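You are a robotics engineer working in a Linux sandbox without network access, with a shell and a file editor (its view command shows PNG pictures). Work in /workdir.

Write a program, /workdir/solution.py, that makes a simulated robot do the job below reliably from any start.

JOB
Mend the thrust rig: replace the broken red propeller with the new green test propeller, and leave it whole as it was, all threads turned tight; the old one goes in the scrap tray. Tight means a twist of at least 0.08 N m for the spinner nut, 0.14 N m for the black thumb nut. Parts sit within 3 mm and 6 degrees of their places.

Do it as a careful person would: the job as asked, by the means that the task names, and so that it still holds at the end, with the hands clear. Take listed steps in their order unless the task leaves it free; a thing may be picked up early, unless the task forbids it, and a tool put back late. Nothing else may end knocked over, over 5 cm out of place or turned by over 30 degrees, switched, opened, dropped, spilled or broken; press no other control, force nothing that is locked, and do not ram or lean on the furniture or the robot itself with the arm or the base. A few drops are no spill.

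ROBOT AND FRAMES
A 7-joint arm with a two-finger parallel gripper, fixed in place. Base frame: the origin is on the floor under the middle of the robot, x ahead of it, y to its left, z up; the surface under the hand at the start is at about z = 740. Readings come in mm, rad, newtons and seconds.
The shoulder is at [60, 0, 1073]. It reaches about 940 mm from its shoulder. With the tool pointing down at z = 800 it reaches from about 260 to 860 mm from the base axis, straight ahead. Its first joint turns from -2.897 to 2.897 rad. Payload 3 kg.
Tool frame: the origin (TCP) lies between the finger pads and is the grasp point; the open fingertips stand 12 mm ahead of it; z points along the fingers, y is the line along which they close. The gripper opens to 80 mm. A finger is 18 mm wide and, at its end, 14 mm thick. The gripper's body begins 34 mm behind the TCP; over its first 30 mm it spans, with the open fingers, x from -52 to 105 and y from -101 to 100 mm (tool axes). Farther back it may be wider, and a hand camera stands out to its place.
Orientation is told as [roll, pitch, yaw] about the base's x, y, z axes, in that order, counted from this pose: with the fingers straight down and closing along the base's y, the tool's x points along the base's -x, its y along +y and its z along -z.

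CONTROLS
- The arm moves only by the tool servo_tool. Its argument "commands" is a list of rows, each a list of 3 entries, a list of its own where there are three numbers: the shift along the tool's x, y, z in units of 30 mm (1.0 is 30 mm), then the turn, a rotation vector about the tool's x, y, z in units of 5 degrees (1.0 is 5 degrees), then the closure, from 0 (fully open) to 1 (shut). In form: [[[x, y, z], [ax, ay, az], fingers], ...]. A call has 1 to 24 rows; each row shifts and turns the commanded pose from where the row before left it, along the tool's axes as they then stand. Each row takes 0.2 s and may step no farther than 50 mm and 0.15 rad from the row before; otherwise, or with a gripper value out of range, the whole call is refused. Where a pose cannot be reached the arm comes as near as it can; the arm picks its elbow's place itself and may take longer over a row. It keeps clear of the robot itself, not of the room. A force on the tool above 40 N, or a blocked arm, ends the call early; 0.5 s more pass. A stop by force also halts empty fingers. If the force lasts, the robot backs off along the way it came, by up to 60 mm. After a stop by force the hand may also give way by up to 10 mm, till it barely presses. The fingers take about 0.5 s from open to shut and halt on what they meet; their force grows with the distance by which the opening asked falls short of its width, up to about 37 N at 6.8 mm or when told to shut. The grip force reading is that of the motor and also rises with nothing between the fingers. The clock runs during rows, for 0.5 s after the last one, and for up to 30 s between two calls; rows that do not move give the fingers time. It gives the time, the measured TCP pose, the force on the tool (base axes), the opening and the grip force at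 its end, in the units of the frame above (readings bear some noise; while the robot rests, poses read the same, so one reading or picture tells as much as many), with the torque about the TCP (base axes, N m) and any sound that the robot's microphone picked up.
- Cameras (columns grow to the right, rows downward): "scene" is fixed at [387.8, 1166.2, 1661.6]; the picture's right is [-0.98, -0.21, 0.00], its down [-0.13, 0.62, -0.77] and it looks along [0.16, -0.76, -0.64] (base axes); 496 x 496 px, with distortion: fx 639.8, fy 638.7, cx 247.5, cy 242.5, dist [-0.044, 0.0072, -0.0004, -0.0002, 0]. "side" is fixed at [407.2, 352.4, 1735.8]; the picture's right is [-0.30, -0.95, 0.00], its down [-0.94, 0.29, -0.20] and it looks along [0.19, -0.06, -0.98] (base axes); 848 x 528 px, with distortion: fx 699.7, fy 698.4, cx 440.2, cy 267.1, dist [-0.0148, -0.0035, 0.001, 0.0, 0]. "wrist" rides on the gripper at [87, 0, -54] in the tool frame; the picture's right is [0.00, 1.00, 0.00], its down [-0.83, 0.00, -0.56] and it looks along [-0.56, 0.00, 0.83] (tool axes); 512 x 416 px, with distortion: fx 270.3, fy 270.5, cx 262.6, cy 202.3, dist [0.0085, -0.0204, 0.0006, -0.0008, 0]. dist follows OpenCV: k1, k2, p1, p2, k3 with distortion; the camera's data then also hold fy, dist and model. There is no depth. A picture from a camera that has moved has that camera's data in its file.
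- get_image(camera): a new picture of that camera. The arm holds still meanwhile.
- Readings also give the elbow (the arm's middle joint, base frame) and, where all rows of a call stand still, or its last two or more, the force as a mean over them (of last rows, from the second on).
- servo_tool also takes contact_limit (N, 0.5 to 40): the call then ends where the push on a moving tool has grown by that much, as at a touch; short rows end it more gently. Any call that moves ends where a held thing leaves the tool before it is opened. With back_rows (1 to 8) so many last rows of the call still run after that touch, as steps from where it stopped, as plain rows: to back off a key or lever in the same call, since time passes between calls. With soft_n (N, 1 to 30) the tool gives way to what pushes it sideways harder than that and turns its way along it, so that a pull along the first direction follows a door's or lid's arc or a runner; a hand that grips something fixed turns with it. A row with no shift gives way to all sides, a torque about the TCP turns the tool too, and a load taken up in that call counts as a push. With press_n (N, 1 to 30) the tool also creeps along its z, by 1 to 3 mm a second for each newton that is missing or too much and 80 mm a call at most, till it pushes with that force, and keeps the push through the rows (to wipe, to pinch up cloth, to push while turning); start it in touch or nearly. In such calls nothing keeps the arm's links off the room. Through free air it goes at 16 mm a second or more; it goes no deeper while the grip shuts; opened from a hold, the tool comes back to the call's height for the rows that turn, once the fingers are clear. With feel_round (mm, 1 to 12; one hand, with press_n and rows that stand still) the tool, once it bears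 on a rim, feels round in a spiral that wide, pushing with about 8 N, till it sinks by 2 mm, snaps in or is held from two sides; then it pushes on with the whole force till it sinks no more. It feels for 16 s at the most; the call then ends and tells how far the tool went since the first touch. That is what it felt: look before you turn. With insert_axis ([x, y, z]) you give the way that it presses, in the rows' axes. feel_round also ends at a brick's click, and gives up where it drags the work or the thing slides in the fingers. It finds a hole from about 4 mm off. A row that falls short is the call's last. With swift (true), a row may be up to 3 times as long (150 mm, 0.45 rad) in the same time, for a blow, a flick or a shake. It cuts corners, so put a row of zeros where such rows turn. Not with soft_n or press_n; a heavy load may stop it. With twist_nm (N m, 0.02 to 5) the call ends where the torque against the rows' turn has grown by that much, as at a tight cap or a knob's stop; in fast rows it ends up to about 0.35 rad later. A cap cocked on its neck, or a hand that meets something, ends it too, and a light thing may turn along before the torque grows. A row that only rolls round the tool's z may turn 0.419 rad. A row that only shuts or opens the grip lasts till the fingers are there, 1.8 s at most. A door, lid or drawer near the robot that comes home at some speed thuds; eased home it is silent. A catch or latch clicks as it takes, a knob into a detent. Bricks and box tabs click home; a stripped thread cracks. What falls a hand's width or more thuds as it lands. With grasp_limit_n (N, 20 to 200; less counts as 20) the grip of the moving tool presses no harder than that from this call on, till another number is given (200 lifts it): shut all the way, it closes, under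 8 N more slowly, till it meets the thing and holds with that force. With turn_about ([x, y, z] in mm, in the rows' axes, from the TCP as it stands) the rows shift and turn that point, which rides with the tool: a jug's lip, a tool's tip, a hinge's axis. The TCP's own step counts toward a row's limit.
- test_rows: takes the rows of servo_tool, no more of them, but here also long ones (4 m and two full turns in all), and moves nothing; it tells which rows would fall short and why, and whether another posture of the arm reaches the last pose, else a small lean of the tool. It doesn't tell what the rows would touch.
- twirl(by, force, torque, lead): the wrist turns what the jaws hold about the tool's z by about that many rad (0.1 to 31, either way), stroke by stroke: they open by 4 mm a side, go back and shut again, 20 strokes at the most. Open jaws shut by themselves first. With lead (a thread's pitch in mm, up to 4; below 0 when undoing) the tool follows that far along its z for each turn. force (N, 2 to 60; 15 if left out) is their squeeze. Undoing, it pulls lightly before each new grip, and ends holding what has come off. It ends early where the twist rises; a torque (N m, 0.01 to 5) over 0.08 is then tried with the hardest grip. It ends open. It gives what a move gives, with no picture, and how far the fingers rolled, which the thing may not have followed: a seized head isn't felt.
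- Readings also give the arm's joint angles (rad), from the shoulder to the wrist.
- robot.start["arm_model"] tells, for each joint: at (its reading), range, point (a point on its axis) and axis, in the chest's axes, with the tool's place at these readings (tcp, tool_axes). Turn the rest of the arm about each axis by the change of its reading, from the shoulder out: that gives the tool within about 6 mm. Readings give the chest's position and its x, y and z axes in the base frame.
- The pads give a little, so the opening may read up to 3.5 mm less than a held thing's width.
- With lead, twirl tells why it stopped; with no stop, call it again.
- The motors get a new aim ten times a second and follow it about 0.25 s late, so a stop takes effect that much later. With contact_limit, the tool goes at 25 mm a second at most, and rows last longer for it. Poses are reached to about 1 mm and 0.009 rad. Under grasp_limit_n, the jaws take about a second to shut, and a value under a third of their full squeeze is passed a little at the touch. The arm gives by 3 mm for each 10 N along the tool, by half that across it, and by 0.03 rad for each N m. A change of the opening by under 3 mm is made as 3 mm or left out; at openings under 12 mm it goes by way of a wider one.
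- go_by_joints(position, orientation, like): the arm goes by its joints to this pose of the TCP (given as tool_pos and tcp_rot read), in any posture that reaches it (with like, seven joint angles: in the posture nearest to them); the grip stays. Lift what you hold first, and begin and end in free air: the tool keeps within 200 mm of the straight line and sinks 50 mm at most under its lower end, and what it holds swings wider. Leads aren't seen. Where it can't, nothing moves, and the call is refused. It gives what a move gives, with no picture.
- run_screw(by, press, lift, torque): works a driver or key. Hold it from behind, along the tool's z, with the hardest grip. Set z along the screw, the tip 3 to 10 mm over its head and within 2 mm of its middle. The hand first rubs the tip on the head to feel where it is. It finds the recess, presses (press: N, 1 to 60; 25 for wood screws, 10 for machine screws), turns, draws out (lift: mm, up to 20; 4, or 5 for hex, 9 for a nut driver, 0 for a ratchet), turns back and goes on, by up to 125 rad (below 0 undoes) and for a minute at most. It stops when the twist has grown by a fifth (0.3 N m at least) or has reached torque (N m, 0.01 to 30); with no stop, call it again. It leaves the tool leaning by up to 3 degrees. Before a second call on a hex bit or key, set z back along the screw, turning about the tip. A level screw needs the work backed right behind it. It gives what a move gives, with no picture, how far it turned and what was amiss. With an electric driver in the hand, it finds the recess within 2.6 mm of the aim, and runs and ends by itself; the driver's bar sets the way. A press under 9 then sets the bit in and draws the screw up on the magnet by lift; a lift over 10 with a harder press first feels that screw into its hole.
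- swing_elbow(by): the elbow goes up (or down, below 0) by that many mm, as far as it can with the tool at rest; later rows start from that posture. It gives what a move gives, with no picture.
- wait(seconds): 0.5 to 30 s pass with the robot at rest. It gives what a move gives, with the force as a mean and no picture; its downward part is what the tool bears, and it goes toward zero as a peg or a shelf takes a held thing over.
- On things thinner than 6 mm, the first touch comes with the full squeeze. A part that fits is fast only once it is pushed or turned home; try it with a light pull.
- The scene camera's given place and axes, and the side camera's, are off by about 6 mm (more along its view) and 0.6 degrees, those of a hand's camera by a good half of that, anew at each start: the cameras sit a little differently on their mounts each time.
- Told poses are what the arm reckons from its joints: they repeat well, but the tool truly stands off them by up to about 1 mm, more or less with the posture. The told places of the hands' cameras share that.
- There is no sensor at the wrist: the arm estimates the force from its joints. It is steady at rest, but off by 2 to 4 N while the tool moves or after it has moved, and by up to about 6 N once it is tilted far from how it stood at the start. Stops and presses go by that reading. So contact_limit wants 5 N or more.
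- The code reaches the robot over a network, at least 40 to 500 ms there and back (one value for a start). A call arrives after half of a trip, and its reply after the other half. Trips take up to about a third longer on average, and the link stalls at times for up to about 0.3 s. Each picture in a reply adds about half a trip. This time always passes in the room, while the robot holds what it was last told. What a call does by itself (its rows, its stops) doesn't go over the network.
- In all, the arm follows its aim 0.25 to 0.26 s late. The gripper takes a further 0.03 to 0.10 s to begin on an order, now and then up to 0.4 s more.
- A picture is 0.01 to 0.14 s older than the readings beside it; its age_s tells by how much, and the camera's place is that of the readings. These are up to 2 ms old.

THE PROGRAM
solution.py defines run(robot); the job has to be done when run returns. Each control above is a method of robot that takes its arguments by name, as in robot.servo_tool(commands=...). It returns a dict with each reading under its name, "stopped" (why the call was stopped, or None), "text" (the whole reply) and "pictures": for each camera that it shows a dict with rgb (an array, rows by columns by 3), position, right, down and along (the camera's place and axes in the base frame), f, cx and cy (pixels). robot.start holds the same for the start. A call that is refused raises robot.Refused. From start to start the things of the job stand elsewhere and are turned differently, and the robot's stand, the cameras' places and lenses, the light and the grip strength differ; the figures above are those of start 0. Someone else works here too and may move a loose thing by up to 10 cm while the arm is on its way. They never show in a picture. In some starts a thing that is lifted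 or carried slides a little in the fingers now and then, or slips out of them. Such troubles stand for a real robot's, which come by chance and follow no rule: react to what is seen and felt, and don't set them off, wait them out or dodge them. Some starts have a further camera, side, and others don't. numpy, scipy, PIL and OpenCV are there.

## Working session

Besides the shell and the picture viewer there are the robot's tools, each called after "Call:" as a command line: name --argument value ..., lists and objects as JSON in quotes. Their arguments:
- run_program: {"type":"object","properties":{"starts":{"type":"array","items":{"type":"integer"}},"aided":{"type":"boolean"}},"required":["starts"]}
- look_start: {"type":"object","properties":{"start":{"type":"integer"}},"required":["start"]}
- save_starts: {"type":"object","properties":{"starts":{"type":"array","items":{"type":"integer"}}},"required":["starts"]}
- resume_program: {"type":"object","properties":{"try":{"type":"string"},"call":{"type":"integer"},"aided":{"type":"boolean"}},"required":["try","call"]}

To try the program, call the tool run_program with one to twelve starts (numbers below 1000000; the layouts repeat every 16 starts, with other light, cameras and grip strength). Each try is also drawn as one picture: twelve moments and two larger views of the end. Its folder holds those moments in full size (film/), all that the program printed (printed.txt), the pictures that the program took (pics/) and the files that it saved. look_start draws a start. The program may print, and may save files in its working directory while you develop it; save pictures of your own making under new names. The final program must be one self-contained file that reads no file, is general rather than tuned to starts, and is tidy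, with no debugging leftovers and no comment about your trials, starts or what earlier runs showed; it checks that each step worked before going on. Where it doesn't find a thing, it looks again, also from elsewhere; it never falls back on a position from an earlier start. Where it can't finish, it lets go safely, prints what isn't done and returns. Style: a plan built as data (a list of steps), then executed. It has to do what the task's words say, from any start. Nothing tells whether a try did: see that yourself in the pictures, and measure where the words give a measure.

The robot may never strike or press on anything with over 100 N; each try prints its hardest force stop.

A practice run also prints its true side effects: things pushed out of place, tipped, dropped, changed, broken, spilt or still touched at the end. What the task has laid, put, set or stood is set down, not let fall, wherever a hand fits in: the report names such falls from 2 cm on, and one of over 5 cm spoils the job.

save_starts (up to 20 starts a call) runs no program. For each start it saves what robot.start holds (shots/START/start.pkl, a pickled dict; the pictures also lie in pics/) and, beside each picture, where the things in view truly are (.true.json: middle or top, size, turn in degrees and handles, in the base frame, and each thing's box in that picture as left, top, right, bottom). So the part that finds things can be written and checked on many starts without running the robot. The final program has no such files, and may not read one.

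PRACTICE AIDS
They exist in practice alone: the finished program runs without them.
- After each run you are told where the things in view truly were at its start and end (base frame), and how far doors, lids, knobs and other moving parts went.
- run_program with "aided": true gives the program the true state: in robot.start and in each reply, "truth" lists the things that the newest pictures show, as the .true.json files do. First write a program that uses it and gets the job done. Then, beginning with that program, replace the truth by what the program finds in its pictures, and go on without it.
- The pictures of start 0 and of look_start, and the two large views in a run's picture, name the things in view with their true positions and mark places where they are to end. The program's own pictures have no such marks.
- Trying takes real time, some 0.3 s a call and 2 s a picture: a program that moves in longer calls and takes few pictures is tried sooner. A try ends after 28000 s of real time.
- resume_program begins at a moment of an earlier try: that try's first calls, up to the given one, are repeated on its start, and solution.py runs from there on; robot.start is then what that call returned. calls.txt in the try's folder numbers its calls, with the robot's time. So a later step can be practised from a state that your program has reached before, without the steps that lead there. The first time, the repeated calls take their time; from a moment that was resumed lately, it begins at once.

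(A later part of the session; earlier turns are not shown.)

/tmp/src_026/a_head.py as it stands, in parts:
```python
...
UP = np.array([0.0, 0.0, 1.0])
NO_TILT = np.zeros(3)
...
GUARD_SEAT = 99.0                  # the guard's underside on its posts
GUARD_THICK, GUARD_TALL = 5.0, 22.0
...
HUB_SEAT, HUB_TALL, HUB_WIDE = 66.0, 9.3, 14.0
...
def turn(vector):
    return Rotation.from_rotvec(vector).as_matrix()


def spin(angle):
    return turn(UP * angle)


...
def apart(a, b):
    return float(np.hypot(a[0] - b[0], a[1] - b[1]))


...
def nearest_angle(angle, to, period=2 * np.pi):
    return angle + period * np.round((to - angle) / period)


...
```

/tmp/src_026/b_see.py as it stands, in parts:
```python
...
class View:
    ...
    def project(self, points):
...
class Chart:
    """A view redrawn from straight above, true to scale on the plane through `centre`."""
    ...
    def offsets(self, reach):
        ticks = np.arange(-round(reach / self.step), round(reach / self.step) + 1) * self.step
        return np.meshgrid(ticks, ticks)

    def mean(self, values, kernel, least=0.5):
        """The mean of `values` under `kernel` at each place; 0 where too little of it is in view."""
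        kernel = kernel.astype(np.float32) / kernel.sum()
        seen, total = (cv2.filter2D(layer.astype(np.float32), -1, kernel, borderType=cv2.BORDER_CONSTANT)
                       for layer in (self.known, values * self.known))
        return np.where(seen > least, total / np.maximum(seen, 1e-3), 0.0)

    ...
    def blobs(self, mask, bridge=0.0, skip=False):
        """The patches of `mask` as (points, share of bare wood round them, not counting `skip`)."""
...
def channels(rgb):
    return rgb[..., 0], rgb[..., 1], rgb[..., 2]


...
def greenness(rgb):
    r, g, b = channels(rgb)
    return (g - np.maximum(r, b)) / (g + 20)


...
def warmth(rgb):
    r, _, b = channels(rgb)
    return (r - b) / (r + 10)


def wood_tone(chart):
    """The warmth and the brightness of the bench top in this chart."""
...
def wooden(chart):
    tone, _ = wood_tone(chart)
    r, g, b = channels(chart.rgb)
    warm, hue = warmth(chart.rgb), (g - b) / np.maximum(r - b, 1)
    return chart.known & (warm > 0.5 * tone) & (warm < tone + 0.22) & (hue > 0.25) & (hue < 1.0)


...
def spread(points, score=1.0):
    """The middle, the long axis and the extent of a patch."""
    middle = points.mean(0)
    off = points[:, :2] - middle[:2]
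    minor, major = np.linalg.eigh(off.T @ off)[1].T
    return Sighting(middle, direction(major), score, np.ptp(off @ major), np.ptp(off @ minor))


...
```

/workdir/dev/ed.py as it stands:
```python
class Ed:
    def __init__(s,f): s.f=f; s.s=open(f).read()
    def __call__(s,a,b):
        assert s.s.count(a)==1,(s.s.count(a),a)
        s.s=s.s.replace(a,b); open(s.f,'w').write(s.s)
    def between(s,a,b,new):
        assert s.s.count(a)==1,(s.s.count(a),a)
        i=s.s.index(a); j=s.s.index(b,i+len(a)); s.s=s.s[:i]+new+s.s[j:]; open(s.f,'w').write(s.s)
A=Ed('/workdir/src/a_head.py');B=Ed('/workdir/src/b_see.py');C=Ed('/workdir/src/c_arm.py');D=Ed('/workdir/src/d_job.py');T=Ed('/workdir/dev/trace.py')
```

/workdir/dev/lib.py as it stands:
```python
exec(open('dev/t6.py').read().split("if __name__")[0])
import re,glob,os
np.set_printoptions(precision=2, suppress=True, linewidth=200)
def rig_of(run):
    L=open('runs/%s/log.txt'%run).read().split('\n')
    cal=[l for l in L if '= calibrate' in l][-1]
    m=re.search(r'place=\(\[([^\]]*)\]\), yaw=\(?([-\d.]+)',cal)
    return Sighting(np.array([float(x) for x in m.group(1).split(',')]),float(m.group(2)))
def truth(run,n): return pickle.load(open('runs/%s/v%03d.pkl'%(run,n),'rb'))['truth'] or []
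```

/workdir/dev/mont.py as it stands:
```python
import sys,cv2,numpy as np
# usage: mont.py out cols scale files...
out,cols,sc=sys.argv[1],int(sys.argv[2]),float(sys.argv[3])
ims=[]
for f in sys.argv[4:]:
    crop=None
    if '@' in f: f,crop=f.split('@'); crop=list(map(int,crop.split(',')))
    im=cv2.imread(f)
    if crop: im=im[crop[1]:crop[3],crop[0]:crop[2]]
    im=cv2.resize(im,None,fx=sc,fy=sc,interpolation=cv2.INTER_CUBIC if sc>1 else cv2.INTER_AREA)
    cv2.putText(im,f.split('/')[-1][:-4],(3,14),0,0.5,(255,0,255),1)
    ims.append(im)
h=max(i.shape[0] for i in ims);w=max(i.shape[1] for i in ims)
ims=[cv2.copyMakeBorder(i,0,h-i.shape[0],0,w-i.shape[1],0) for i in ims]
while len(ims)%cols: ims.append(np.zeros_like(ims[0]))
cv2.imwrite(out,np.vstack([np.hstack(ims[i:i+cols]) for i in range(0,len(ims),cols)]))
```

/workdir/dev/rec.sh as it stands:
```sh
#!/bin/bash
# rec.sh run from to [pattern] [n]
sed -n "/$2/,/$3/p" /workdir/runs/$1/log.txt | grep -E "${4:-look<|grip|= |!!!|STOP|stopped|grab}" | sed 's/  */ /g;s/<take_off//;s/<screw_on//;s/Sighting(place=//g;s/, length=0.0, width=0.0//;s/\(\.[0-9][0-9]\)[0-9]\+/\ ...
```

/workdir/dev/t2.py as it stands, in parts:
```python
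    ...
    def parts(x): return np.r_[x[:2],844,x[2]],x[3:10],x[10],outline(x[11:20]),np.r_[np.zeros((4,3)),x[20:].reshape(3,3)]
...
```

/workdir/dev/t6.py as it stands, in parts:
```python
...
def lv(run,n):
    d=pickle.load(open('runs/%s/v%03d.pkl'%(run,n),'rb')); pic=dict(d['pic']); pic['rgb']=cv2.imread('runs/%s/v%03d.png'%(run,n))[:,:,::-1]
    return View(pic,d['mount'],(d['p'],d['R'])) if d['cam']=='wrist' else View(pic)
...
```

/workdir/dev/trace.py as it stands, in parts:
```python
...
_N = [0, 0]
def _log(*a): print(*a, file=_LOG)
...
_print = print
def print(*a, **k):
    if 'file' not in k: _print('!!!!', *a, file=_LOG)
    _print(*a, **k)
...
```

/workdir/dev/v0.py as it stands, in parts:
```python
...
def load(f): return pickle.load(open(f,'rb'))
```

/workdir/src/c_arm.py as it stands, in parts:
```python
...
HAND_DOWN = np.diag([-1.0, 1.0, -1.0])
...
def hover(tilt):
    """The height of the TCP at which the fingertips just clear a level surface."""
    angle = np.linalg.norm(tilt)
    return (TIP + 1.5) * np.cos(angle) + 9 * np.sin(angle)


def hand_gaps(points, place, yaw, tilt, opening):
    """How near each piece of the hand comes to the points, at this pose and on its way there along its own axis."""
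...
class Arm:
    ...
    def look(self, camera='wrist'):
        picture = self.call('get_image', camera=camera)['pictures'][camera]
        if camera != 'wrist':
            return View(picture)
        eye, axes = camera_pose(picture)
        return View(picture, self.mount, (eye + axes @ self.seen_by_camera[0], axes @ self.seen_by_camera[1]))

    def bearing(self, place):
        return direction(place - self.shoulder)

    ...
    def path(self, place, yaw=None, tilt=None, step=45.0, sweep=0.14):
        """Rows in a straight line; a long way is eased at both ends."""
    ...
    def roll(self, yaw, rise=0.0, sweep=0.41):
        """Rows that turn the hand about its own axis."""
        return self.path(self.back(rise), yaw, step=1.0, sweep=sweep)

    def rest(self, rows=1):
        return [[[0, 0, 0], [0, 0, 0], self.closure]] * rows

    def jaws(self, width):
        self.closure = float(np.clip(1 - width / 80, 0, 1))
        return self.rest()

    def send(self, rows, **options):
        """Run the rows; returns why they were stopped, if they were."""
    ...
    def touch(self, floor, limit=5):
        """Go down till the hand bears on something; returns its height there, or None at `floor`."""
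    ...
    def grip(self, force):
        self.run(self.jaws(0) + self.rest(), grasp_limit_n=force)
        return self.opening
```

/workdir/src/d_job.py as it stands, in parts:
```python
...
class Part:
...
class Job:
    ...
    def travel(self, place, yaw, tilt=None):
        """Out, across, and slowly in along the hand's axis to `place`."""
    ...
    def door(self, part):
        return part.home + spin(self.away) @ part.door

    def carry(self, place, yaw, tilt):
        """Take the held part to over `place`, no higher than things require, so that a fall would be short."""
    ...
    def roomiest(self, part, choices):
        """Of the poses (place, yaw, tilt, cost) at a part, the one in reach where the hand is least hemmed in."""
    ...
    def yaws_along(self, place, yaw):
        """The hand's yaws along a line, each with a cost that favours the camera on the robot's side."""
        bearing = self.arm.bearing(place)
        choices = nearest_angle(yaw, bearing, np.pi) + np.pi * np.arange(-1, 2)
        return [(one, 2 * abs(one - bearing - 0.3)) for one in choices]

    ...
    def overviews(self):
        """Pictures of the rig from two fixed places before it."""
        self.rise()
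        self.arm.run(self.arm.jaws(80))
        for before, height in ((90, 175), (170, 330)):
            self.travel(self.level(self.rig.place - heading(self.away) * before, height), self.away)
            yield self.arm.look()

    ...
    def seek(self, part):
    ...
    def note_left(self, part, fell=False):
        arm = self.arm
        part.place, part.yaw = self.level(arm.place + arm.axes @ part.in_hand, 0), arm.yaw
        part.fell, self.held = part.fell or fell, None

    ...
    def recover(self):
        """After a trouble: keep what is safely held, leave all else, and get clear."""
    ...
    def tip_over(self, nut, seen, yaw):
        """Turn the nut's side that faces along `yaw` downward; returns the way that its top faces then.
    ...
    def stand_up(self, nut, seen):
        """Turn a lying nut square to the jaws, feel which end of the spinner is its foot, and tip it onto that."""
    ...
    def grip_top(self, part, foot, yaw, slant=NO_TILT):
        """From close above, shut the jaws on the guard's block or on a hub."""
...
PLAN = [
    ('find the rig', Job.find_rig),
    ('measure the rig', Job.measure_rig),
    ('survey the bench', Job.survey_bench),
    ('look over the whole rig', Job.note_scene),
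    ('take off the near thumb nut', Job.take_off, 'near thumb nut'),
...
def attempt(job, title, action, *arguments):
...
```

```bash
cd /workdir; python dev/mont.py view/a.png 3 1 runs/027_start2/v052.png runs/027_start2/v053.png runs/027_start2/v057.png runs/027_start1/v0{52,53,54}.png; dev/rec.sh 027_start1 'DROPAT red' '#### put the green' 'roomiest|grip|!!!|STOP|look wrist' 60; cat dev/drops.py | head -30
```

```text
!!!! put the red propeller in the scrap tray: the red propeller slipped from the fingers
 277 598.1 v047 look wrist [('broken re', [596, 414, 749], -138, 30)]
 = roomiest (([597.58, 415.72, 759.6 ]), 0.01, ([ 0., -0., 0.]))
 292 628.2 grip<grab<hold grasp=200 [598.1 416.1 760.5] y0.02 [-0.1 -0.2] F [-0.9 -1.9 9. ] op 31.9 g 0.0 STOP 1: the force on the tool passed its limit at 40 N 
!!!! put the red propeller in the scrap tray: STOP 1: the force on the tool passed its limit at 40 N 
 293 628.2 v051 look wrist [('broken re', [602, 418, 749], -178, 27)]
 = roomiest (([605.01, 419.03, 763.22]), 2.47, ([-0.43, -0.55, 0. ]))
 309 668.4 grip<grab<hold grasp=200 [604.9 419.9 765.9] y2.48 [-24.2 -31.5] F [-1.4 0.1 8.8] op 0.0 g 36.8 
!!!! put the red propeller in the scrap tray: the jaws did not get the red propeller
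 310 668.4 v055 look wrist [('broken re', [604, 421, 749], 156, 28)]
 = roomiest (([610.22, 422.65, 768.22]), 2.80, ([-0.23, -0.66, 0. ]))
 327 715.2 grip<grab<hold grasp=200 [609.8 423. 768.3] y2.80 [-13.3 -37.7] F [ 1. -0.3 1.3] op 0.0 g 23.6 
!!!! put the red propeller in the scrap tray: the jaws did not get the red propeller
 328 715.2 v059 look wrist [('broken re', [606, 425, 749], 160, 29)]
 = roomiest (([610.51, 423.48, 763.22]), 2.45, ([-0.45, -0.54, 0. ]))
 344 759.8 grip<grab<hold grasp=200 [610.8 422.6 766.3] y2.45 [-25.8 -31.1] F [-5.1 -0.8 9.6] op 0.0 g 0.1 STOP 2: the force on the tool passed its limit at 40 N 
!!!! put the red propeller in the scrap tray: STOP 2: the force on the tool passed its limit at 40 N 
 345 759.8 v063 look wrist [('broken re', [606, 425, 749], 162, 30)]
 = roomiest (([610.19, 423.96, 763.22]), 2.49, ([-0.42, -0.56, 0. ]))
 361 805.1 grip<grab<hold grasp=200 [610.1 427.7 772. ] y2.50 [-23.6 -32.2] F [-4.3 1.2 17.2] op 0.3 g 48.0 
!!!! put the red propeller in the scrap tray: the jaws did not get the red propeller
 362 805.1 v067 look wrist [('broken re', [605, 430, 754], 142, 123)]
 = roomiest (([610.05, 429.46, 763.29]), -0.58, ([-0.29, -0.43, 0. ]))
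 379 851.0 grip<grab<hold grasp=200 [608.9 430. 766.1] y-0.59 [-16.5 -24.8] F [-1. -0.7 2.6] op 0.0 g 36.9 
!!!! put the red propeller in the scrap tray: the jaws did not get the red propeller
 380 851.0 v071 look wrist [('broken re', [604, 433, 750], 152, 152)]
 = roomiest (([610.28, 431.44, 761.79]), -0.43, ([-0.06, -0.14, 0. ]))
 396 889.9 grip<grab<hold grasp=200 [610.1 430.7 761.7] y-0.42 [-3.6 -7.7] F [-1. -0.5 2.6] op 14.8 g 47.5 
 = roomiest (([581.7 , 232.17, 759.7 ]), (0.06), ([ 0.01, -0.15, 0. ]))
import sys
exec(open('dev/lib.py').read())
for d in sys.argv[1:]:
    run=d.split('/')[-1]
    if not os.path.exists(d+'/log.txt'): continue
    L=open(d+'/log.txt').read().split('\n')
    try: rig=rig_of(run)
    except Exception: continue
    f=nearest_angle(rig.yaw+np.pi/2,np.arctan2(rig.place[1],rig.place[0]-60),np.pi)
    loc=lambda p:np.array([(np.array(p)-rig.place)@heading(f),(np.array(p)-rig.place)@heading(f+np.pi/2),p[2]-740]).round()
    for i,l in enumerate(L):
        if l.startswith('!!!!') and ('left the tool' in l or 'slipped' in l):
            j=i-1
            while '=' in L[j][:14]: j-=1
            p=[float(x) for x in re.search(r'\[([^\]]*)\]',L[j]).group(1).split()]
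            n=int(re.search(r' v(\d\d\d) ',' '.join(L[i:i+6])).group(1))
            seen={}
            key=[k for k in ('thumb','spinner','red','green','guard') if k in l][0]
            for m in range(n,n+4):
                try:
                    for t in truth(run,m):
                        if key in t['name'] and 'centre' in t: seen[tuple(loc(t['centre']).astype(int).tolist())]=t.get('tilt')
                except Exception: pass
            print(run,l[5:34],L[j].split()[2][:16],'hand',loc(p),'->',seen)
```

View /workdir/view/a.png

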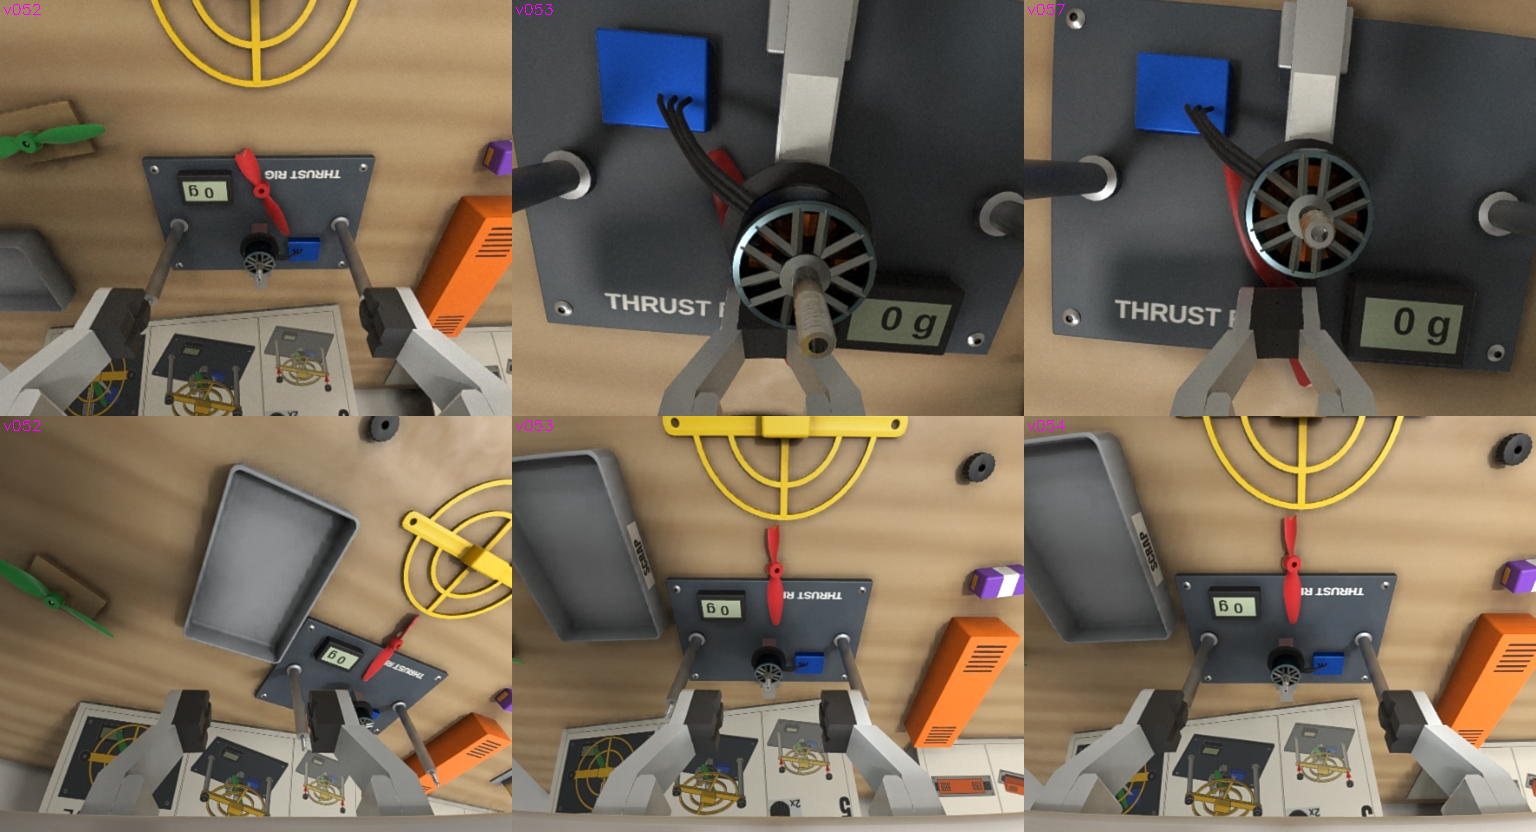

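```bash
cd /workdir; dev/rec.sh 027_start5 '#### screw the spinner' '#### put the guard' 'roomiest|shut_on|!!!|STOP|look wrist|feel_top|find_nuts' 28; echo; dev/rec.sh 027_start5 '#### screw the far' '!!!!' 'look<|= ' 16; grep DROPAT runs/027_start5/log.txt
```

```text
 = find_nuts [([478.36, 255.37, 755.8 ]), yaw=2.00, score=(1.0), length=(12.32), width=(9.60))]
 389 794.0 feel_top<centre_nut<start_thread [462.6 241.2 931. ] y0.55 [0. 0.2] F [-2.1 0.7 1.1] op 0.0 g 30.3 
 390 795.3 travel<feel_top<centre_nut [478.3 255. 905.6] y0.55 [0. 0.2] F [-2.9 -0.5 0. ] op 0.0 g 30.4 
 391 800.9 creep<travel<feel_top conta=12 [478.7 255.8 791. ] y0.55 [0. 0.2] F [-0.3 -0.8 0.8] op 0.0 g 30.2 
 392 802.3 creep<travel<feel_top conta=12 [478.4 255.4 781.4] y0.55 [0. 0.2] F [-1.7 -2.5 0.4] op 0.0 g 30.2 
 393 806.2 touch<feel_top<centre_nut conta=5 [478.5 255.6 771.1] y0.55 [0. 0.2] F [-0.3 0.2 2.8] op 0.0 g 30.9 STOP 15: (contact)
 394 807.4 touch<feel_top<centre_nut [478.7 255.6 770.9] y0.55 [0.1 0.1] F [-1.3 -0.6 7. ] op 0.0 g 30.3 
 395 808.7 touch<feel_top<centre_nut [478.7 255.7 771. ] y0.55 [0. 0.2] F [-0.3 0.3 2.9] op 0.0 g 30.2 
 396 811.5 rise<feel_top<centre_nut [478.5 255.2 905.5] y0.55 [0. 0.2] F [-1.5 -0.4 -2. ] op 0.0 g 30.1 
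 = feel_top 758.9
 = roomiest (([478.36, 255.37, 754.3 ]), (0.93), ([-0.56, 0.42, -0. ]))
 = roomiest (([479.52, 256.93, 756.92]), (0.93), ([-0.56, 0.42, -0. ]))
!!!! screw the spinner nut on tight: the jaws did not get the spinner nut
 415 859.0 v081 look wrist [('spinner n', [463, 248, 747], -37, 101)]
 = find_nuts [([454.61, 245.92, 755.8 ]), yaw=0.91, score=(1.0), length=(19.47), width=(14.51))]
 421 878.0 feel_top<centre_nut<start_thread [455.5 241.2 930.6] y0.55 [-0.1 0.1] F [-2.5 0.8 -0.6] op 0.0 g 30.3 
 422 879.2 travel<feel_top<centre_nut [454.6 246.7 906.2] y0.56 [-0.1 0.1] F [-1.2 -2.1 -0.2] op 0.0 g 30.5 
 423 884.8 creep<travel<feel_top conta=12 [454.6 246.7 790.5] y0.56 [-0.1 0.1] F [ 0.4 -1. 0.8] op 0.0 g 31.0 
 424 886.2 creep<travel<feel_top conta=12 [454.6 246.8 781.4] y0.56 [-0.1 0.1] F [-0.5 -1. 2. ] op 0.0 g 30.3 
 425 891.1 touch<feel_top<centre_nut conta=5 [454.8 246.7 767.7] y0.56 [-0.1 0.1] F [-1. 0.5 0.7] op 0.0 g 30.5 STOP 20: (contact)
 426 892.3 touch<feel_top<centre_nut [455. 246.5 767.6] y0.56 [ 0. -0.] F [-2.1 -0.8 5.5] op 0.0 g 30.5 
 427 893.4 touch<feel_top<centre_nut [455. 246.5 767.7] y0.56 [-0.1 0.1] F [-1.6 -0.1 3.5] op 0.0 g 30.6 
 428 896.2 rise<feel_top<centre_nut [454.1 246.5 905.6] y0.56 [ 0.1 -0.1] F [-0.5 -0.1 -1.8] op 0.0 g 30.0 
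 = feel_top 755.6
 = roomiest (([454.61, 245.92, 754.3 ]), (0.94), ([-0.57, 0.41, -0. ]))
 = roomiest (([455.75, 247.49, 756.92]), (0.94), ([-0.57, 0.41, -0. ]))
!!!! screw the spinner nut on tight: the jaws did not get the spinner nut
 450 949.1 v083 look wrist [('spinner n', [445, 233, 747], -49, 121)]

 803 1721.4 v122 look<look_at<confirm wrist [('black thu', [515, 573, 746], -133, 180)]
 = find_nuts [([513.96, 570.89, 748.8 ]), yaw=0.95, score=(1.0), length=(20.75), width=(18.01))]
 = touch 764.3
 = feel_top 752.3
 814 1747.8 v123 look<look_at<come_close wrist [('black thu', [515, 573, 746], -133, 180)]
 = find_nuts [([513.32, 570.24, 748.8 ]), yaw=0.96, score=(1.0), length=(24.41), width=(18.43))]
 824 1765.2 v124 look<centre_nut<start_thread wrist [('black thu', [514, 570, 746], -134, 180)]
 826 1767.4 v125 look<centre_nut<start_thread wrist [('black thu', [514, 571, 754], -134, 180)]
 831 1778.1 v126 look<start_thread wrist [('green tes', [726, 412, 811], -144, 0), ('p guard', [725, 412, 850], -90, 0), ('spinner n', [725, 412, 826], -18, 0), ('black thu', [726,
 = touch None
 = roomiest (([512.82, 570.61, 757.7 ]), (1.08), ([ 0.12, -0.06, 0. ]))
 = touch 757.5
 840 1800.1 v127 look<set_aside<start_thread wrist [('black thu', [514, 573, 746], -38, 180)]
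 843 1804.3 v128 look<set_aside<start_thread wrist [('black thu', [514, 573, 746], -38, 180)]
 846 1809.5 v129 look<look_at<confirm wrist [('black thu', [514, 573, 746], -38, 180)]
 = find_nuts [([513.26, 571.91, 748.8 ]), yaw=0.98, score=(1.0), length=(20.52), width=(17.89))]
DROPAT near thumb nut out [-123. -149.   28.]
DROPAT far thumb nut out [-42.  82. 143.]
DROPAT spinner nut out [-165.  -26.   66.]
```

```bash
cd /workdir; dev/rec.sh 027_start5 'v129' 'Stopped' 'look<|= |!!!|grip' 26;  dev/rec.sh 027_start5 ' 396  811' ' 416 ' '.' 26
```

```text
 846 1809.5 v129 look<look_at<confirm wrist [('black thu', [514, 573, 746], -38, 180)]
 = find_nuts [([513.26, 571.91, 748.8 ]), yaw=0.98, score=(1.0), length=(20.52), width=(17.89))]
 = roomiest (([513.26, 571.91, 754.3 ]), (4.04), ([ 0.55, -0.43, -0. ]))
 = roomiest (([512.06, 570.39, 756.92]), (4.04), ([ 0.55, -0.43, -0. ]))
 852 1831.4 grip<grab<tip_over grasp=200 [511.6 568.7 757.2] y4.04 [ 31.2 -24.8] F [-1.7 -0.3 -2.4] op 19.6 g 39.4 
 853 1831.4 v130 look<grab<tip_over wrist [('black thu', [515, 573, 746], -38, 180)]
 855 1833.5 v131 look<grab<tip_over wrist [('black thu', [515, 573, 754], -38, 180)]
 = roomiest (([513.36, 571.63, 756.98]), (2.64), ([0.25, 0.45, 0. ]))
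 = touch 759.8
 862 1852.5 v132 look<set_aside<tip_over wrist [('black thu', [506, 576, 751], -118, 111)]
 865 1857.0 v133 look<set_aside<tip_over wrist [('black thu', [510, 575, 750], -118, 90)]
 = tip_over 5.78
 872 1874.5 v134 look<look_at<confirm wrist [('black thu', [510, 575, 750], -118, 90)]
 = find_nuts []
 875 1880.5 v135 look<overviews<find_fallen wrist [('green tes', [726, 412, 811], -144, 0), ('p guard', [725, 412, 850], -90, 0), ('spinner n', [725, 412, 826], -18, 0)]
 = find_changes []
 877 1883.8 v136 look<overviews<find_fallen wrist 
 = find_changes [([654.61, 646.13, 750.8 ]), yaw=0.0, score=0.07
 879 1888.3 v137 look<look_at<confirm wrist [('timer bat', [650, 640, 751], -82, 0)]
 = find_nuts []
 880 1888.3 v138 look<hints<search side [('timer bat', [650, 640, 751], -82, 0)]
 = find_nuts [([1016.98, 36.54, 748.8 ]), yaw=0.83, score=(0.73), length=(35.38), width=(13.36)), ([959.71, 94.54, 748.8 ]), yaw=0.93, score=(0.68), length=(34
 881 1888.3 v139 look<hints<search scene [('timer bat', [650, 640, 751], -82, 0)]
 = find_nuts []
 883 1895.1 v140 look<lookouts<hints wrist 
 = find_nuts []
 396 811.5 rise<feel_top<centre_nut [478.5 255.2 905.5] y0.55 [0. 0.2] F [-1.5 -0.4 -2. ] op 0.0 g 30.1 
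 = feel_top 758.9
 397 812.8 stand_up<centre_nut<start_thread [478.4 255.2 905.7] y0.55 [0. 0.2] F [-1.2 -0.2 -0.3] op 45.7 g 0.1 
 398 815.0 travel<stand_up<centre_nut [478.4 255.2 905.7] y0.15 [-0. 0.1] F [-1.7 0. -2. ] op 45.7 g 0.1 
 399 820.6 creep<travel<stand_up conta=12 [478.5 255.8 788.4] y0.15 [-0. 0.1] F [-3.2 -1.3 0.9] op 45.7 g 0.0 
 400 823.0 creep<travel<stand_up conta=12 [479.1 255.6 754. ] y0.15 [-0. 0.1] F [-1.1 0.8 1.3] op 45.7 g 0.2 
 401 824.5 stand_up<centre_nut<start_thread [479. 255.6 753.9] y0.15 [-0. 0.1] F [-1.1 0.8 1.3] op 45.7 g 0.1 
 402 826.9 grip<stand_up<centre_nut grasp=20 [479. 255.6 753.9] y0.15 [-0. 0.1] F [-1.2 0.7 1.3] op 17.5 g 18.1 
 403 828.7 stand_up<centre_nut<start_thread [478.8 255.6 753.8] y0.94 [-0.3 -0.1] F [-1.3 0.1 0.7] op 46.6 g 0.1 
 404 831.1 grip<stand_up<centre_nut grasp=20 [478.7 255.6 753.7] y0.94 [-0.2 -0. ] F [-1.3 0.1 0.7] op 15.3 g 18.9 
 405 833.0 stand_up<centre_nut<start_thread [487.6 267.6 754.2] y0.94 [-0.2 -0. ] F [-2.9 -1.8 -0.9] op 30.3 g 0.0 
 406 835.4 grip<stand_up<centre_nut grasp=20 [487.6 267.5 754.4] y0.94 [-0.2 -0. ] F [-2.9 -1.8 -0.8] op 0.0 g 18.6 
 407 836.9 stand_up<centre_nut<start_thread [487.6 267.5 754.4] y0.94 [-0.2 -0. ] F [-2.9 -1.8 -0.8] op 34.0 g 0.0 
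 = roomiest (([478.36, 255.37, 754.3 ]), (0.93), ([-0.56, 0.42, -0. ]))
 = roomiest (([479.52, 256.93, 756.92]), (0.93), ([-0.56, 0.42, -0. ]))
 408 839.9 rise<grab<tip_over [487.2 267.8 906.1] y0.94 [-0.2 -0.2] F [-1. -1.6 -0.3] op 34.0 g 0.1 
 409 840.9 grab<tip_over<stand_up [487.2 267.9 906. ] y0.94 [-0.3 -0.2] F [-1. -1.7 -0.4] op 30.9 g 0.0 
 410 843.7 travel<grab<tip_over [570.1 379.8 938.9] y0.93 [-32. 23.6] F [-1.4 -2.6 0.1] op 30.9 g 0.0 
 411 849.4 creep<travel<grab conta=12 [525.8 318.9 848.7] y0.93 [-32. 23.6] F [-1.3 -2.9 0.4] op 30.9 g 0.0 
 412 854.8 creep<travel<grab conta=12 [484.3 263.5 765.8] y0.93 [-32. 23.6] F [-0.9 -2.5 1.8] op 30.9 g 0.0 
 413 857.6 grab<tip_over<stand_up conta=7 [480.2 257.3 757.4] y0.93 [-32. 23.6] F [-1.2 -1.8 3. ] op 30.9 g 0.0 
 414 859.0 grip<grab<tip_over grasp=200 [480.3 257.7 757.4] y0.93 [-32. 23.9] F [ 0. -1.5 4.2] op 0.0 g 30.5 
!!!! screw the spinner nut on tight: the jaws did not get the spinner nut
 415 859.0 v081 look wrist [('spinner n', [463, 248, 747], -37, 101)]
 416 860.9 recover [480.1 257.4 757. ] y0.93 [-32.2 24. ] F [-0.5 -2.5 2.6] op 29.9 g 0.1 
```

```bash
cd /workdir; cat dev/t6.py | head -30; cat > /tmp/a.py <<'E'
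exec(open('dev/lib.py').read())
v=lv('027_start5',134)
c=np.array([513.,572,748.8]); print(v.project(c))
chart=Chart(v,c,155,0.5)
rgb = ndimage.gaussian_filter(chart.rgb, (0.6 / chart.step, 0.6 / chart.step, 0))
wood = wooden(chart) & (rgb[..., 0] > 0.4 * wood_tone(chart)[1])
near_wood = np.hypot(*chart.offsets(30)) < 30
ground = np.stack([chart.mean(layer * wood, near_wood, 0.1) for layer in channels(rgb)], -1)
ground /= np.maximum(chart.mean(wood, near_wood, 0.1), 0.05)[..., None]
grey = 1 - warmth(rgb) / np.maximum(warmth(ground), 0.1)
level = rgb[..., 1] / np.maximum(ground[..., 1], 10)
mask = (rgb[..., 2] - rgb[..., 1] < 0.2 * rgb.max(-1) + 6) & (greenness(rgb) < 0.12)
m0=mask&(((grey > 0.45) & (level < 0.72)) | (level < 0.25))
m1=ndimage.binary_opening(m0, np.hypot(*chart.offsets(3)) <= 3)
for p,w in chart.blobs(m1):
    s=spread(p,w)
    if apart(s.place,c)<40: print(s,len(p)*.25)
s=slice(250,370)
cv2.imwrite('view/a.png',cv2.resize(np.hstack([chart.rgb[s,s,::-1]]+[np.dstack([m[s,s]*255]*3) for m in (m0,m1)]).astype(np.uint8),None,fx=3,fy=3))
E
python /tmp/a.py
```

```text
exec(open('src/a_head.py').read()); exec(open('src/b_see.py').read())
import pickle,sys
def lv(run,n):
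    d=pickle.load(open('runs/%s/v%03d.pkl'%(run,n),'rb')); pic=dict(d['pic']); pic['rgb']=cv2.imread('runs/%s/v%03d.png'%(run,n))[:,:,::-1]
    return View(pic,d['mount'],(d['p'],d['R'])) if d['cam']=='wrist' else View(pic)
if __name__=='__main__':
    out=[]
    for run,rig in (('015_start26',(337,678)),('015_start14',(725,412))):
        row=[];bare=None
        for n in (8,9,10):
            c=Chart(lv(run,n),np.array([*rig,741.]),520,4.0); w=ndimage.binary_closing(wooden(c))
            if n<10: bare=w if bare is None else bare|w
            im=(c.rgb*c.known[...,None]).astype(np.uint8); im[w]=im[w]//2+np.array([0,0,100],np.uint8); row.append(im)
        row.append(np.repeat((bare*255).astype(np.uint8)[...,None],3,-1)); out.append(np.hstack(row)[::-1])
    cv2.imwrite('view/bare.png',cv2.resize(np.vstack(out)[:,:,::-1],None,fx=1.5,fy=1.5))
[256.95 161.35]
Sighting(place=array([510.35, 575.56, 748.8 ]), yaw=1.0673529295375084, score=np.float64(1.0), length=np.float64(18.64252873778014), width=np.float64(10.778005922993167), tilt=None, eye=None) 166.0
```

View /workdir/view/a.png

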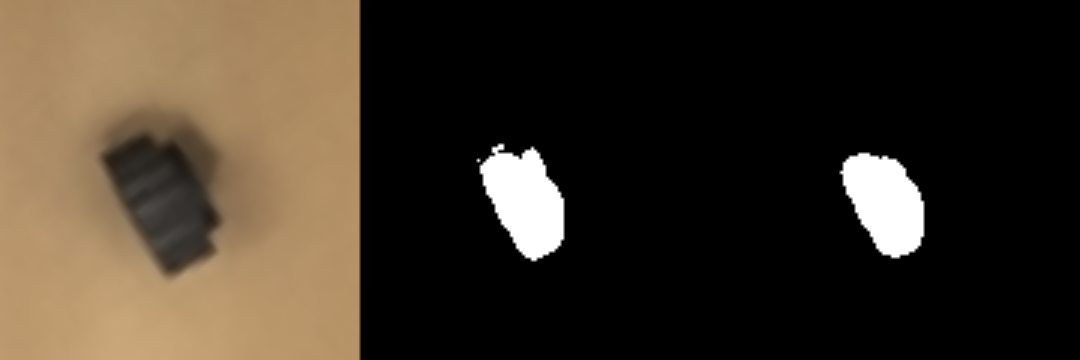

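```bash
cd /workdir; cat > /tmp/e.py <<'E'
exec(open('dev/ed.py').read())
B("(11, 27, 40) if black","(8, 27, 40) if black")
D("""    margin: float = 16.0           # how much wider than it the jaws open
""","""    across: float = 0.0            # between jaws that stand a quarter turn off, unless it is round
""")
D("""    lean: np.ndarray = None        # the hand's""","""    askew: float = 0.0             # its yaw less the hand's
    lean: np.ndarray = None        # the hand's""")
D("""        return self.on_rig or apart(self.place, self.home) < 8
""","""        return self.on_rig or apart(self.place, self.home) < 8

    def width(self, askew=None):
        \"\"\"What comes between the jaws when they stand that much askew.\"\"\"
        askew = self.askew if askew is None else askew
        return max(self.wide, self.wide * abs(np.cos(askew)) + self.across * abs(np.sin(askew)))
""")
D("seat=HUB_SEAT, reach=65, margin=30)","seat=HUB_SEAT, reach=65, across=40.0)")
D("""             Part('guard', guard, wide=17.5, tall=GUARD_TALL, middle=3.0, grip=19.0, seat=GUARD_SEAT, reach=92),
""","""             Part('guard', guard, wide=17.5, tall=GUARD_TALL, middle=3.0, grip=19.0, seat=GUARD_SEAT, reach=92,
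                  across=34.0),
""")
D("yaw, tilt, part.wide).min()","yaw, tilt, part.width()).min()")
D("""            known, other = (hand_gaps(points[points[:, 2] > place[2] - hover(tilt) + 1], place, yaw, tilt,
                                      part.wide + part.margin) for points in clouds)
""","""            opening = part.width(None if self.held else part.yaw - yaw) + MARGIN
            known, other = (hand_gaps(points[points[:, 2] > place[2] - hover(tilt) + 1], place, yaw, tilt, opening)
                            for points in clouds)
""")
A("""PITCH_RANGE =""","""MARGIN = 16.0                      # how much wider than a part the jaws open
PITCH_RANGE =""")
D("if abs(self.arm.grip(force) - part.wide) > 3.5:","if abs(self.arm.grip(force) - part.width()) > 3.5:")
D("0), arm.yaw\n        part.fell","0), arm.yaw + part.askew\n        part.fell")
D("""        arm.run(arm.jaws(part.wide + part.margin))
        self.travel(place + turn(tilt) @ UP * 12, yaw, tilt)
        arm.send(arm.path(place, step=1.5) + arm.rest(), contact_limit=7)
        if not""","""        part.askew = 0.0
        arm.run(arm.jaws(part.width(part.yaw - yaw) + MARGIN))
        self.travel(place + turn(tilt) @ UP * 12, yaw, tilt)
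        arm.send(arm.path(place + turn(tilt) @ UP * 2, step=1.5) + arm.rest(), contact_limit=7)
        arm.touch(self.bench + hover(tilt))
        if not""")
D("arm.run(arm.jaws(nut.wide + nut.margin))","arm.run(arm.jaws(nut.wide + MARGIN))")
D("arm.jaws(nut.wide + nut.margin) + arm.rest())","arm.jaws(nut.wide + MARGIN) + arm.rest())")
D("arm.run(arm.jaws(nut.wide + 16) + arm.roll(facing)","arm.run(arm.jaws(nut.wide + MARGIN) + arm.roll(facing)")
D("arm.run(arm.jaws(part.wide + 16) + arm.path(near","arm.run(arm.jaws(part.width() + MARGIN) + arm.path(near")
D("""        self.tip_over(nut, seen, yaw)

""","""        self.tip_over(nut, yaw)

""")
D("def stand_up(self, nut, seen):","def stand_up(self, nut):")
D("self.stand_up(nut, seen)","self.stand_up(nut)")
D("yaw = self.tip_over(nut, self.seek(nut), yaw)","yaw = self.tip_over(nut, yaw)")
D("def tip_over(self, nut, seen, yaw):","def tip_over(self, nut, yaw):")
D("""        arm, pose = self.arm, nut.place + UP * nut.grip
        grips = [(yaw + swivel""","""        seen = self.seek(nut)
        arm, pose = self.arm, nut.place + UP * nut.grip
        grips = [(yaw + swivel""")
D("""            yaw = self.roomiest(guard, [(pose, one, tilt, cost) for one, cost in self.yaws_along(pose, seen.yaw)])[1]
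""","""            yaw = self.roomiest(guard, [(pose, one, tilt, cost + 30 * askew) for askew in (0, np.pi / 2)
                                        for one, cost in self.yaws_along(pose, seen.yaw - askew)])[1]
""")
D("""        self.grip_top(guard, foot, nearest_angle(bar, yaw, np.pi), slant)
""","""        yaw = nearest_angle(bar, yaw, np.pi / 2)
        guard.askew = nearest_angle(bar - yaw, 0.5, np.pi)
        self.grip_top(guard, foot, yaw, slant)
""")
D("""            yaw = bar = nearest_angle(bar, arm.bearing(home) + 0.8, np.pi)
            self.carry(home, yaw, NO_TILT)
            place, axes = guard.in_hand, HAND_DOWN
""","""            yaw = nearest_angle(bar - guard.askew, arm.bearing(home) + 0.8, np.pi)
            bar = yaw + guard.askew
            self.carry(home, yaw, NO_TILT)
            place, axes = guard.in_hand, HAND_DOWN @ spin(guard.askew)
""")
E
python /tmp/e.py; grep -n "margin" src/d_job.py
cat > dev/x7.py <<'E'

# experiment: many deliberate drops of one kind of part near the rig, each followed by the normal recovery
import os as _os
KINDS = %s
CYCLES, NEAR, FAR = %d, %d, %d
def _true(job, part):
    key = {'near thumb nut': 'thumb', 'far thumb nut': 'thumb', 'guard': 'guard', 'spinner nut': 'spinner', 'red propeller': 'red', 'green propeller': 'green'}[part.name]
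    job.arm.look()
    T = _pk.load(open('v%%03d.pkl' %% _N[1], 'rb'))['truth'] or []
    return [((spin(-job.away) @ (np.array(t['centre']) - job.level(job.rig.place, 0))).round().astype(int).tolist(), round(t['yaw'] - np.degrees(job.away)), t.get('tilt')) for t in T if key in t['name'] and 'centre' in t and t['centre'][2] < 835]
def _drop_cycles(job):
    arm = job.arm; part = job.parts[_S['kind']]; rng = _S['rng']
    for n in range(CYCLES):
        attempt(job, 'take', Job.centre_nut if part.tight else Job.hold, part)
        d = rng.uniform(NEAR, FAR); way = np.array(part.door, float); way *= d / np.linalg.norm(way)
        yaw = nearest_angle(job.rig.yaw if part is job.guard else job.blade_yaw if part.colour else job.away, arm.bearing(part.home) + 0.8, np.pi)
        if not part.tight and d > 60: yaw += rng.uniform(-0.5, 0.5) * (d - 60) / 100
        try:
            job.carry(job.door(part), yaw, NO_TILT); job.carry(part.home + spin(job.away) @ way, yaw, NO_TILT)
        except Trouble as t: print('carry', t); job.recover(); continue
        arm.send(arm.jaws(arm.opening + 5) + arm.rest(2)); arm.send(arm.jaws(0) + arm.rest(2))
        at = (spin(-job.away) @ (arm.place - job.level(job.rig.place, 0))).round()
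        job.note_left(part, fell=True); job.recover()
        for v in job.overviews(): lay = _true(job, part)
        t0 = arm.now['t']; _log('DROPAT', n, part.name, at, lay); _print('DROP', n, part.name, at, lay)
        attempt(job, 'recover %%d' %% n, Job.take_off, part.name)
        if part.tight: attempt(job, 'stand %%d' %% n, Job.centre_nut, part); attempt(job, 'aside', Job.set_aside, part)
        _print('  ok %%d s' %% (arm.now['t'] - t0), _true(job, part)[:1])
_S = {}
_run7 = run
def run(robot):
    pic = robot.start['pictures']['scene']
    _S['rng'] = rng = np.random.default_rng(int(abs(np.sum(pic['position']) * 1000 + pic['f'] * 77)) %% 1000003 + 5)
    _S['kind'] = kind = KINDS[rng.integers(len(KINDS))]
    last = {'guard': 7, 'spinner nut': 10, 'near thumb nut': 5, 'far thumb nut': 6, 'red propeller': 10, 'green propeller': 11}[kind]
    PLAN[last:] = [('drops', _drop_cycles)]
    _run7(robot)
E
mv dev/x7.py dev/x7.tpl
cat > dev/mk7.sh <<'E'
#!/bin/bash
# mk7.sh "['guard']" cycles near far
python -c "open('/workdir/dev/x7.py','w').write(open('/workdir/dev/x7.tpl').read()%(\"$1\",$2,$3,$4))"; /workdir/dev/build.sh dev dev/x7.py
E
chmod +x dev/mk7.sh; dev/mk7.sh "['guard','red propeller','green propeller']" 7 15 150
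```

```text
1867 solution.py
```

```bash
cd /workdir; python - <<'E'
exec(open('dev/ed.py').read())
D("        part.askew = 0.0\n","")
E
dev/mk7.sh "['guard','red propeller','green propeller']" 7 15 150
```

```text
1866 solution.py
```

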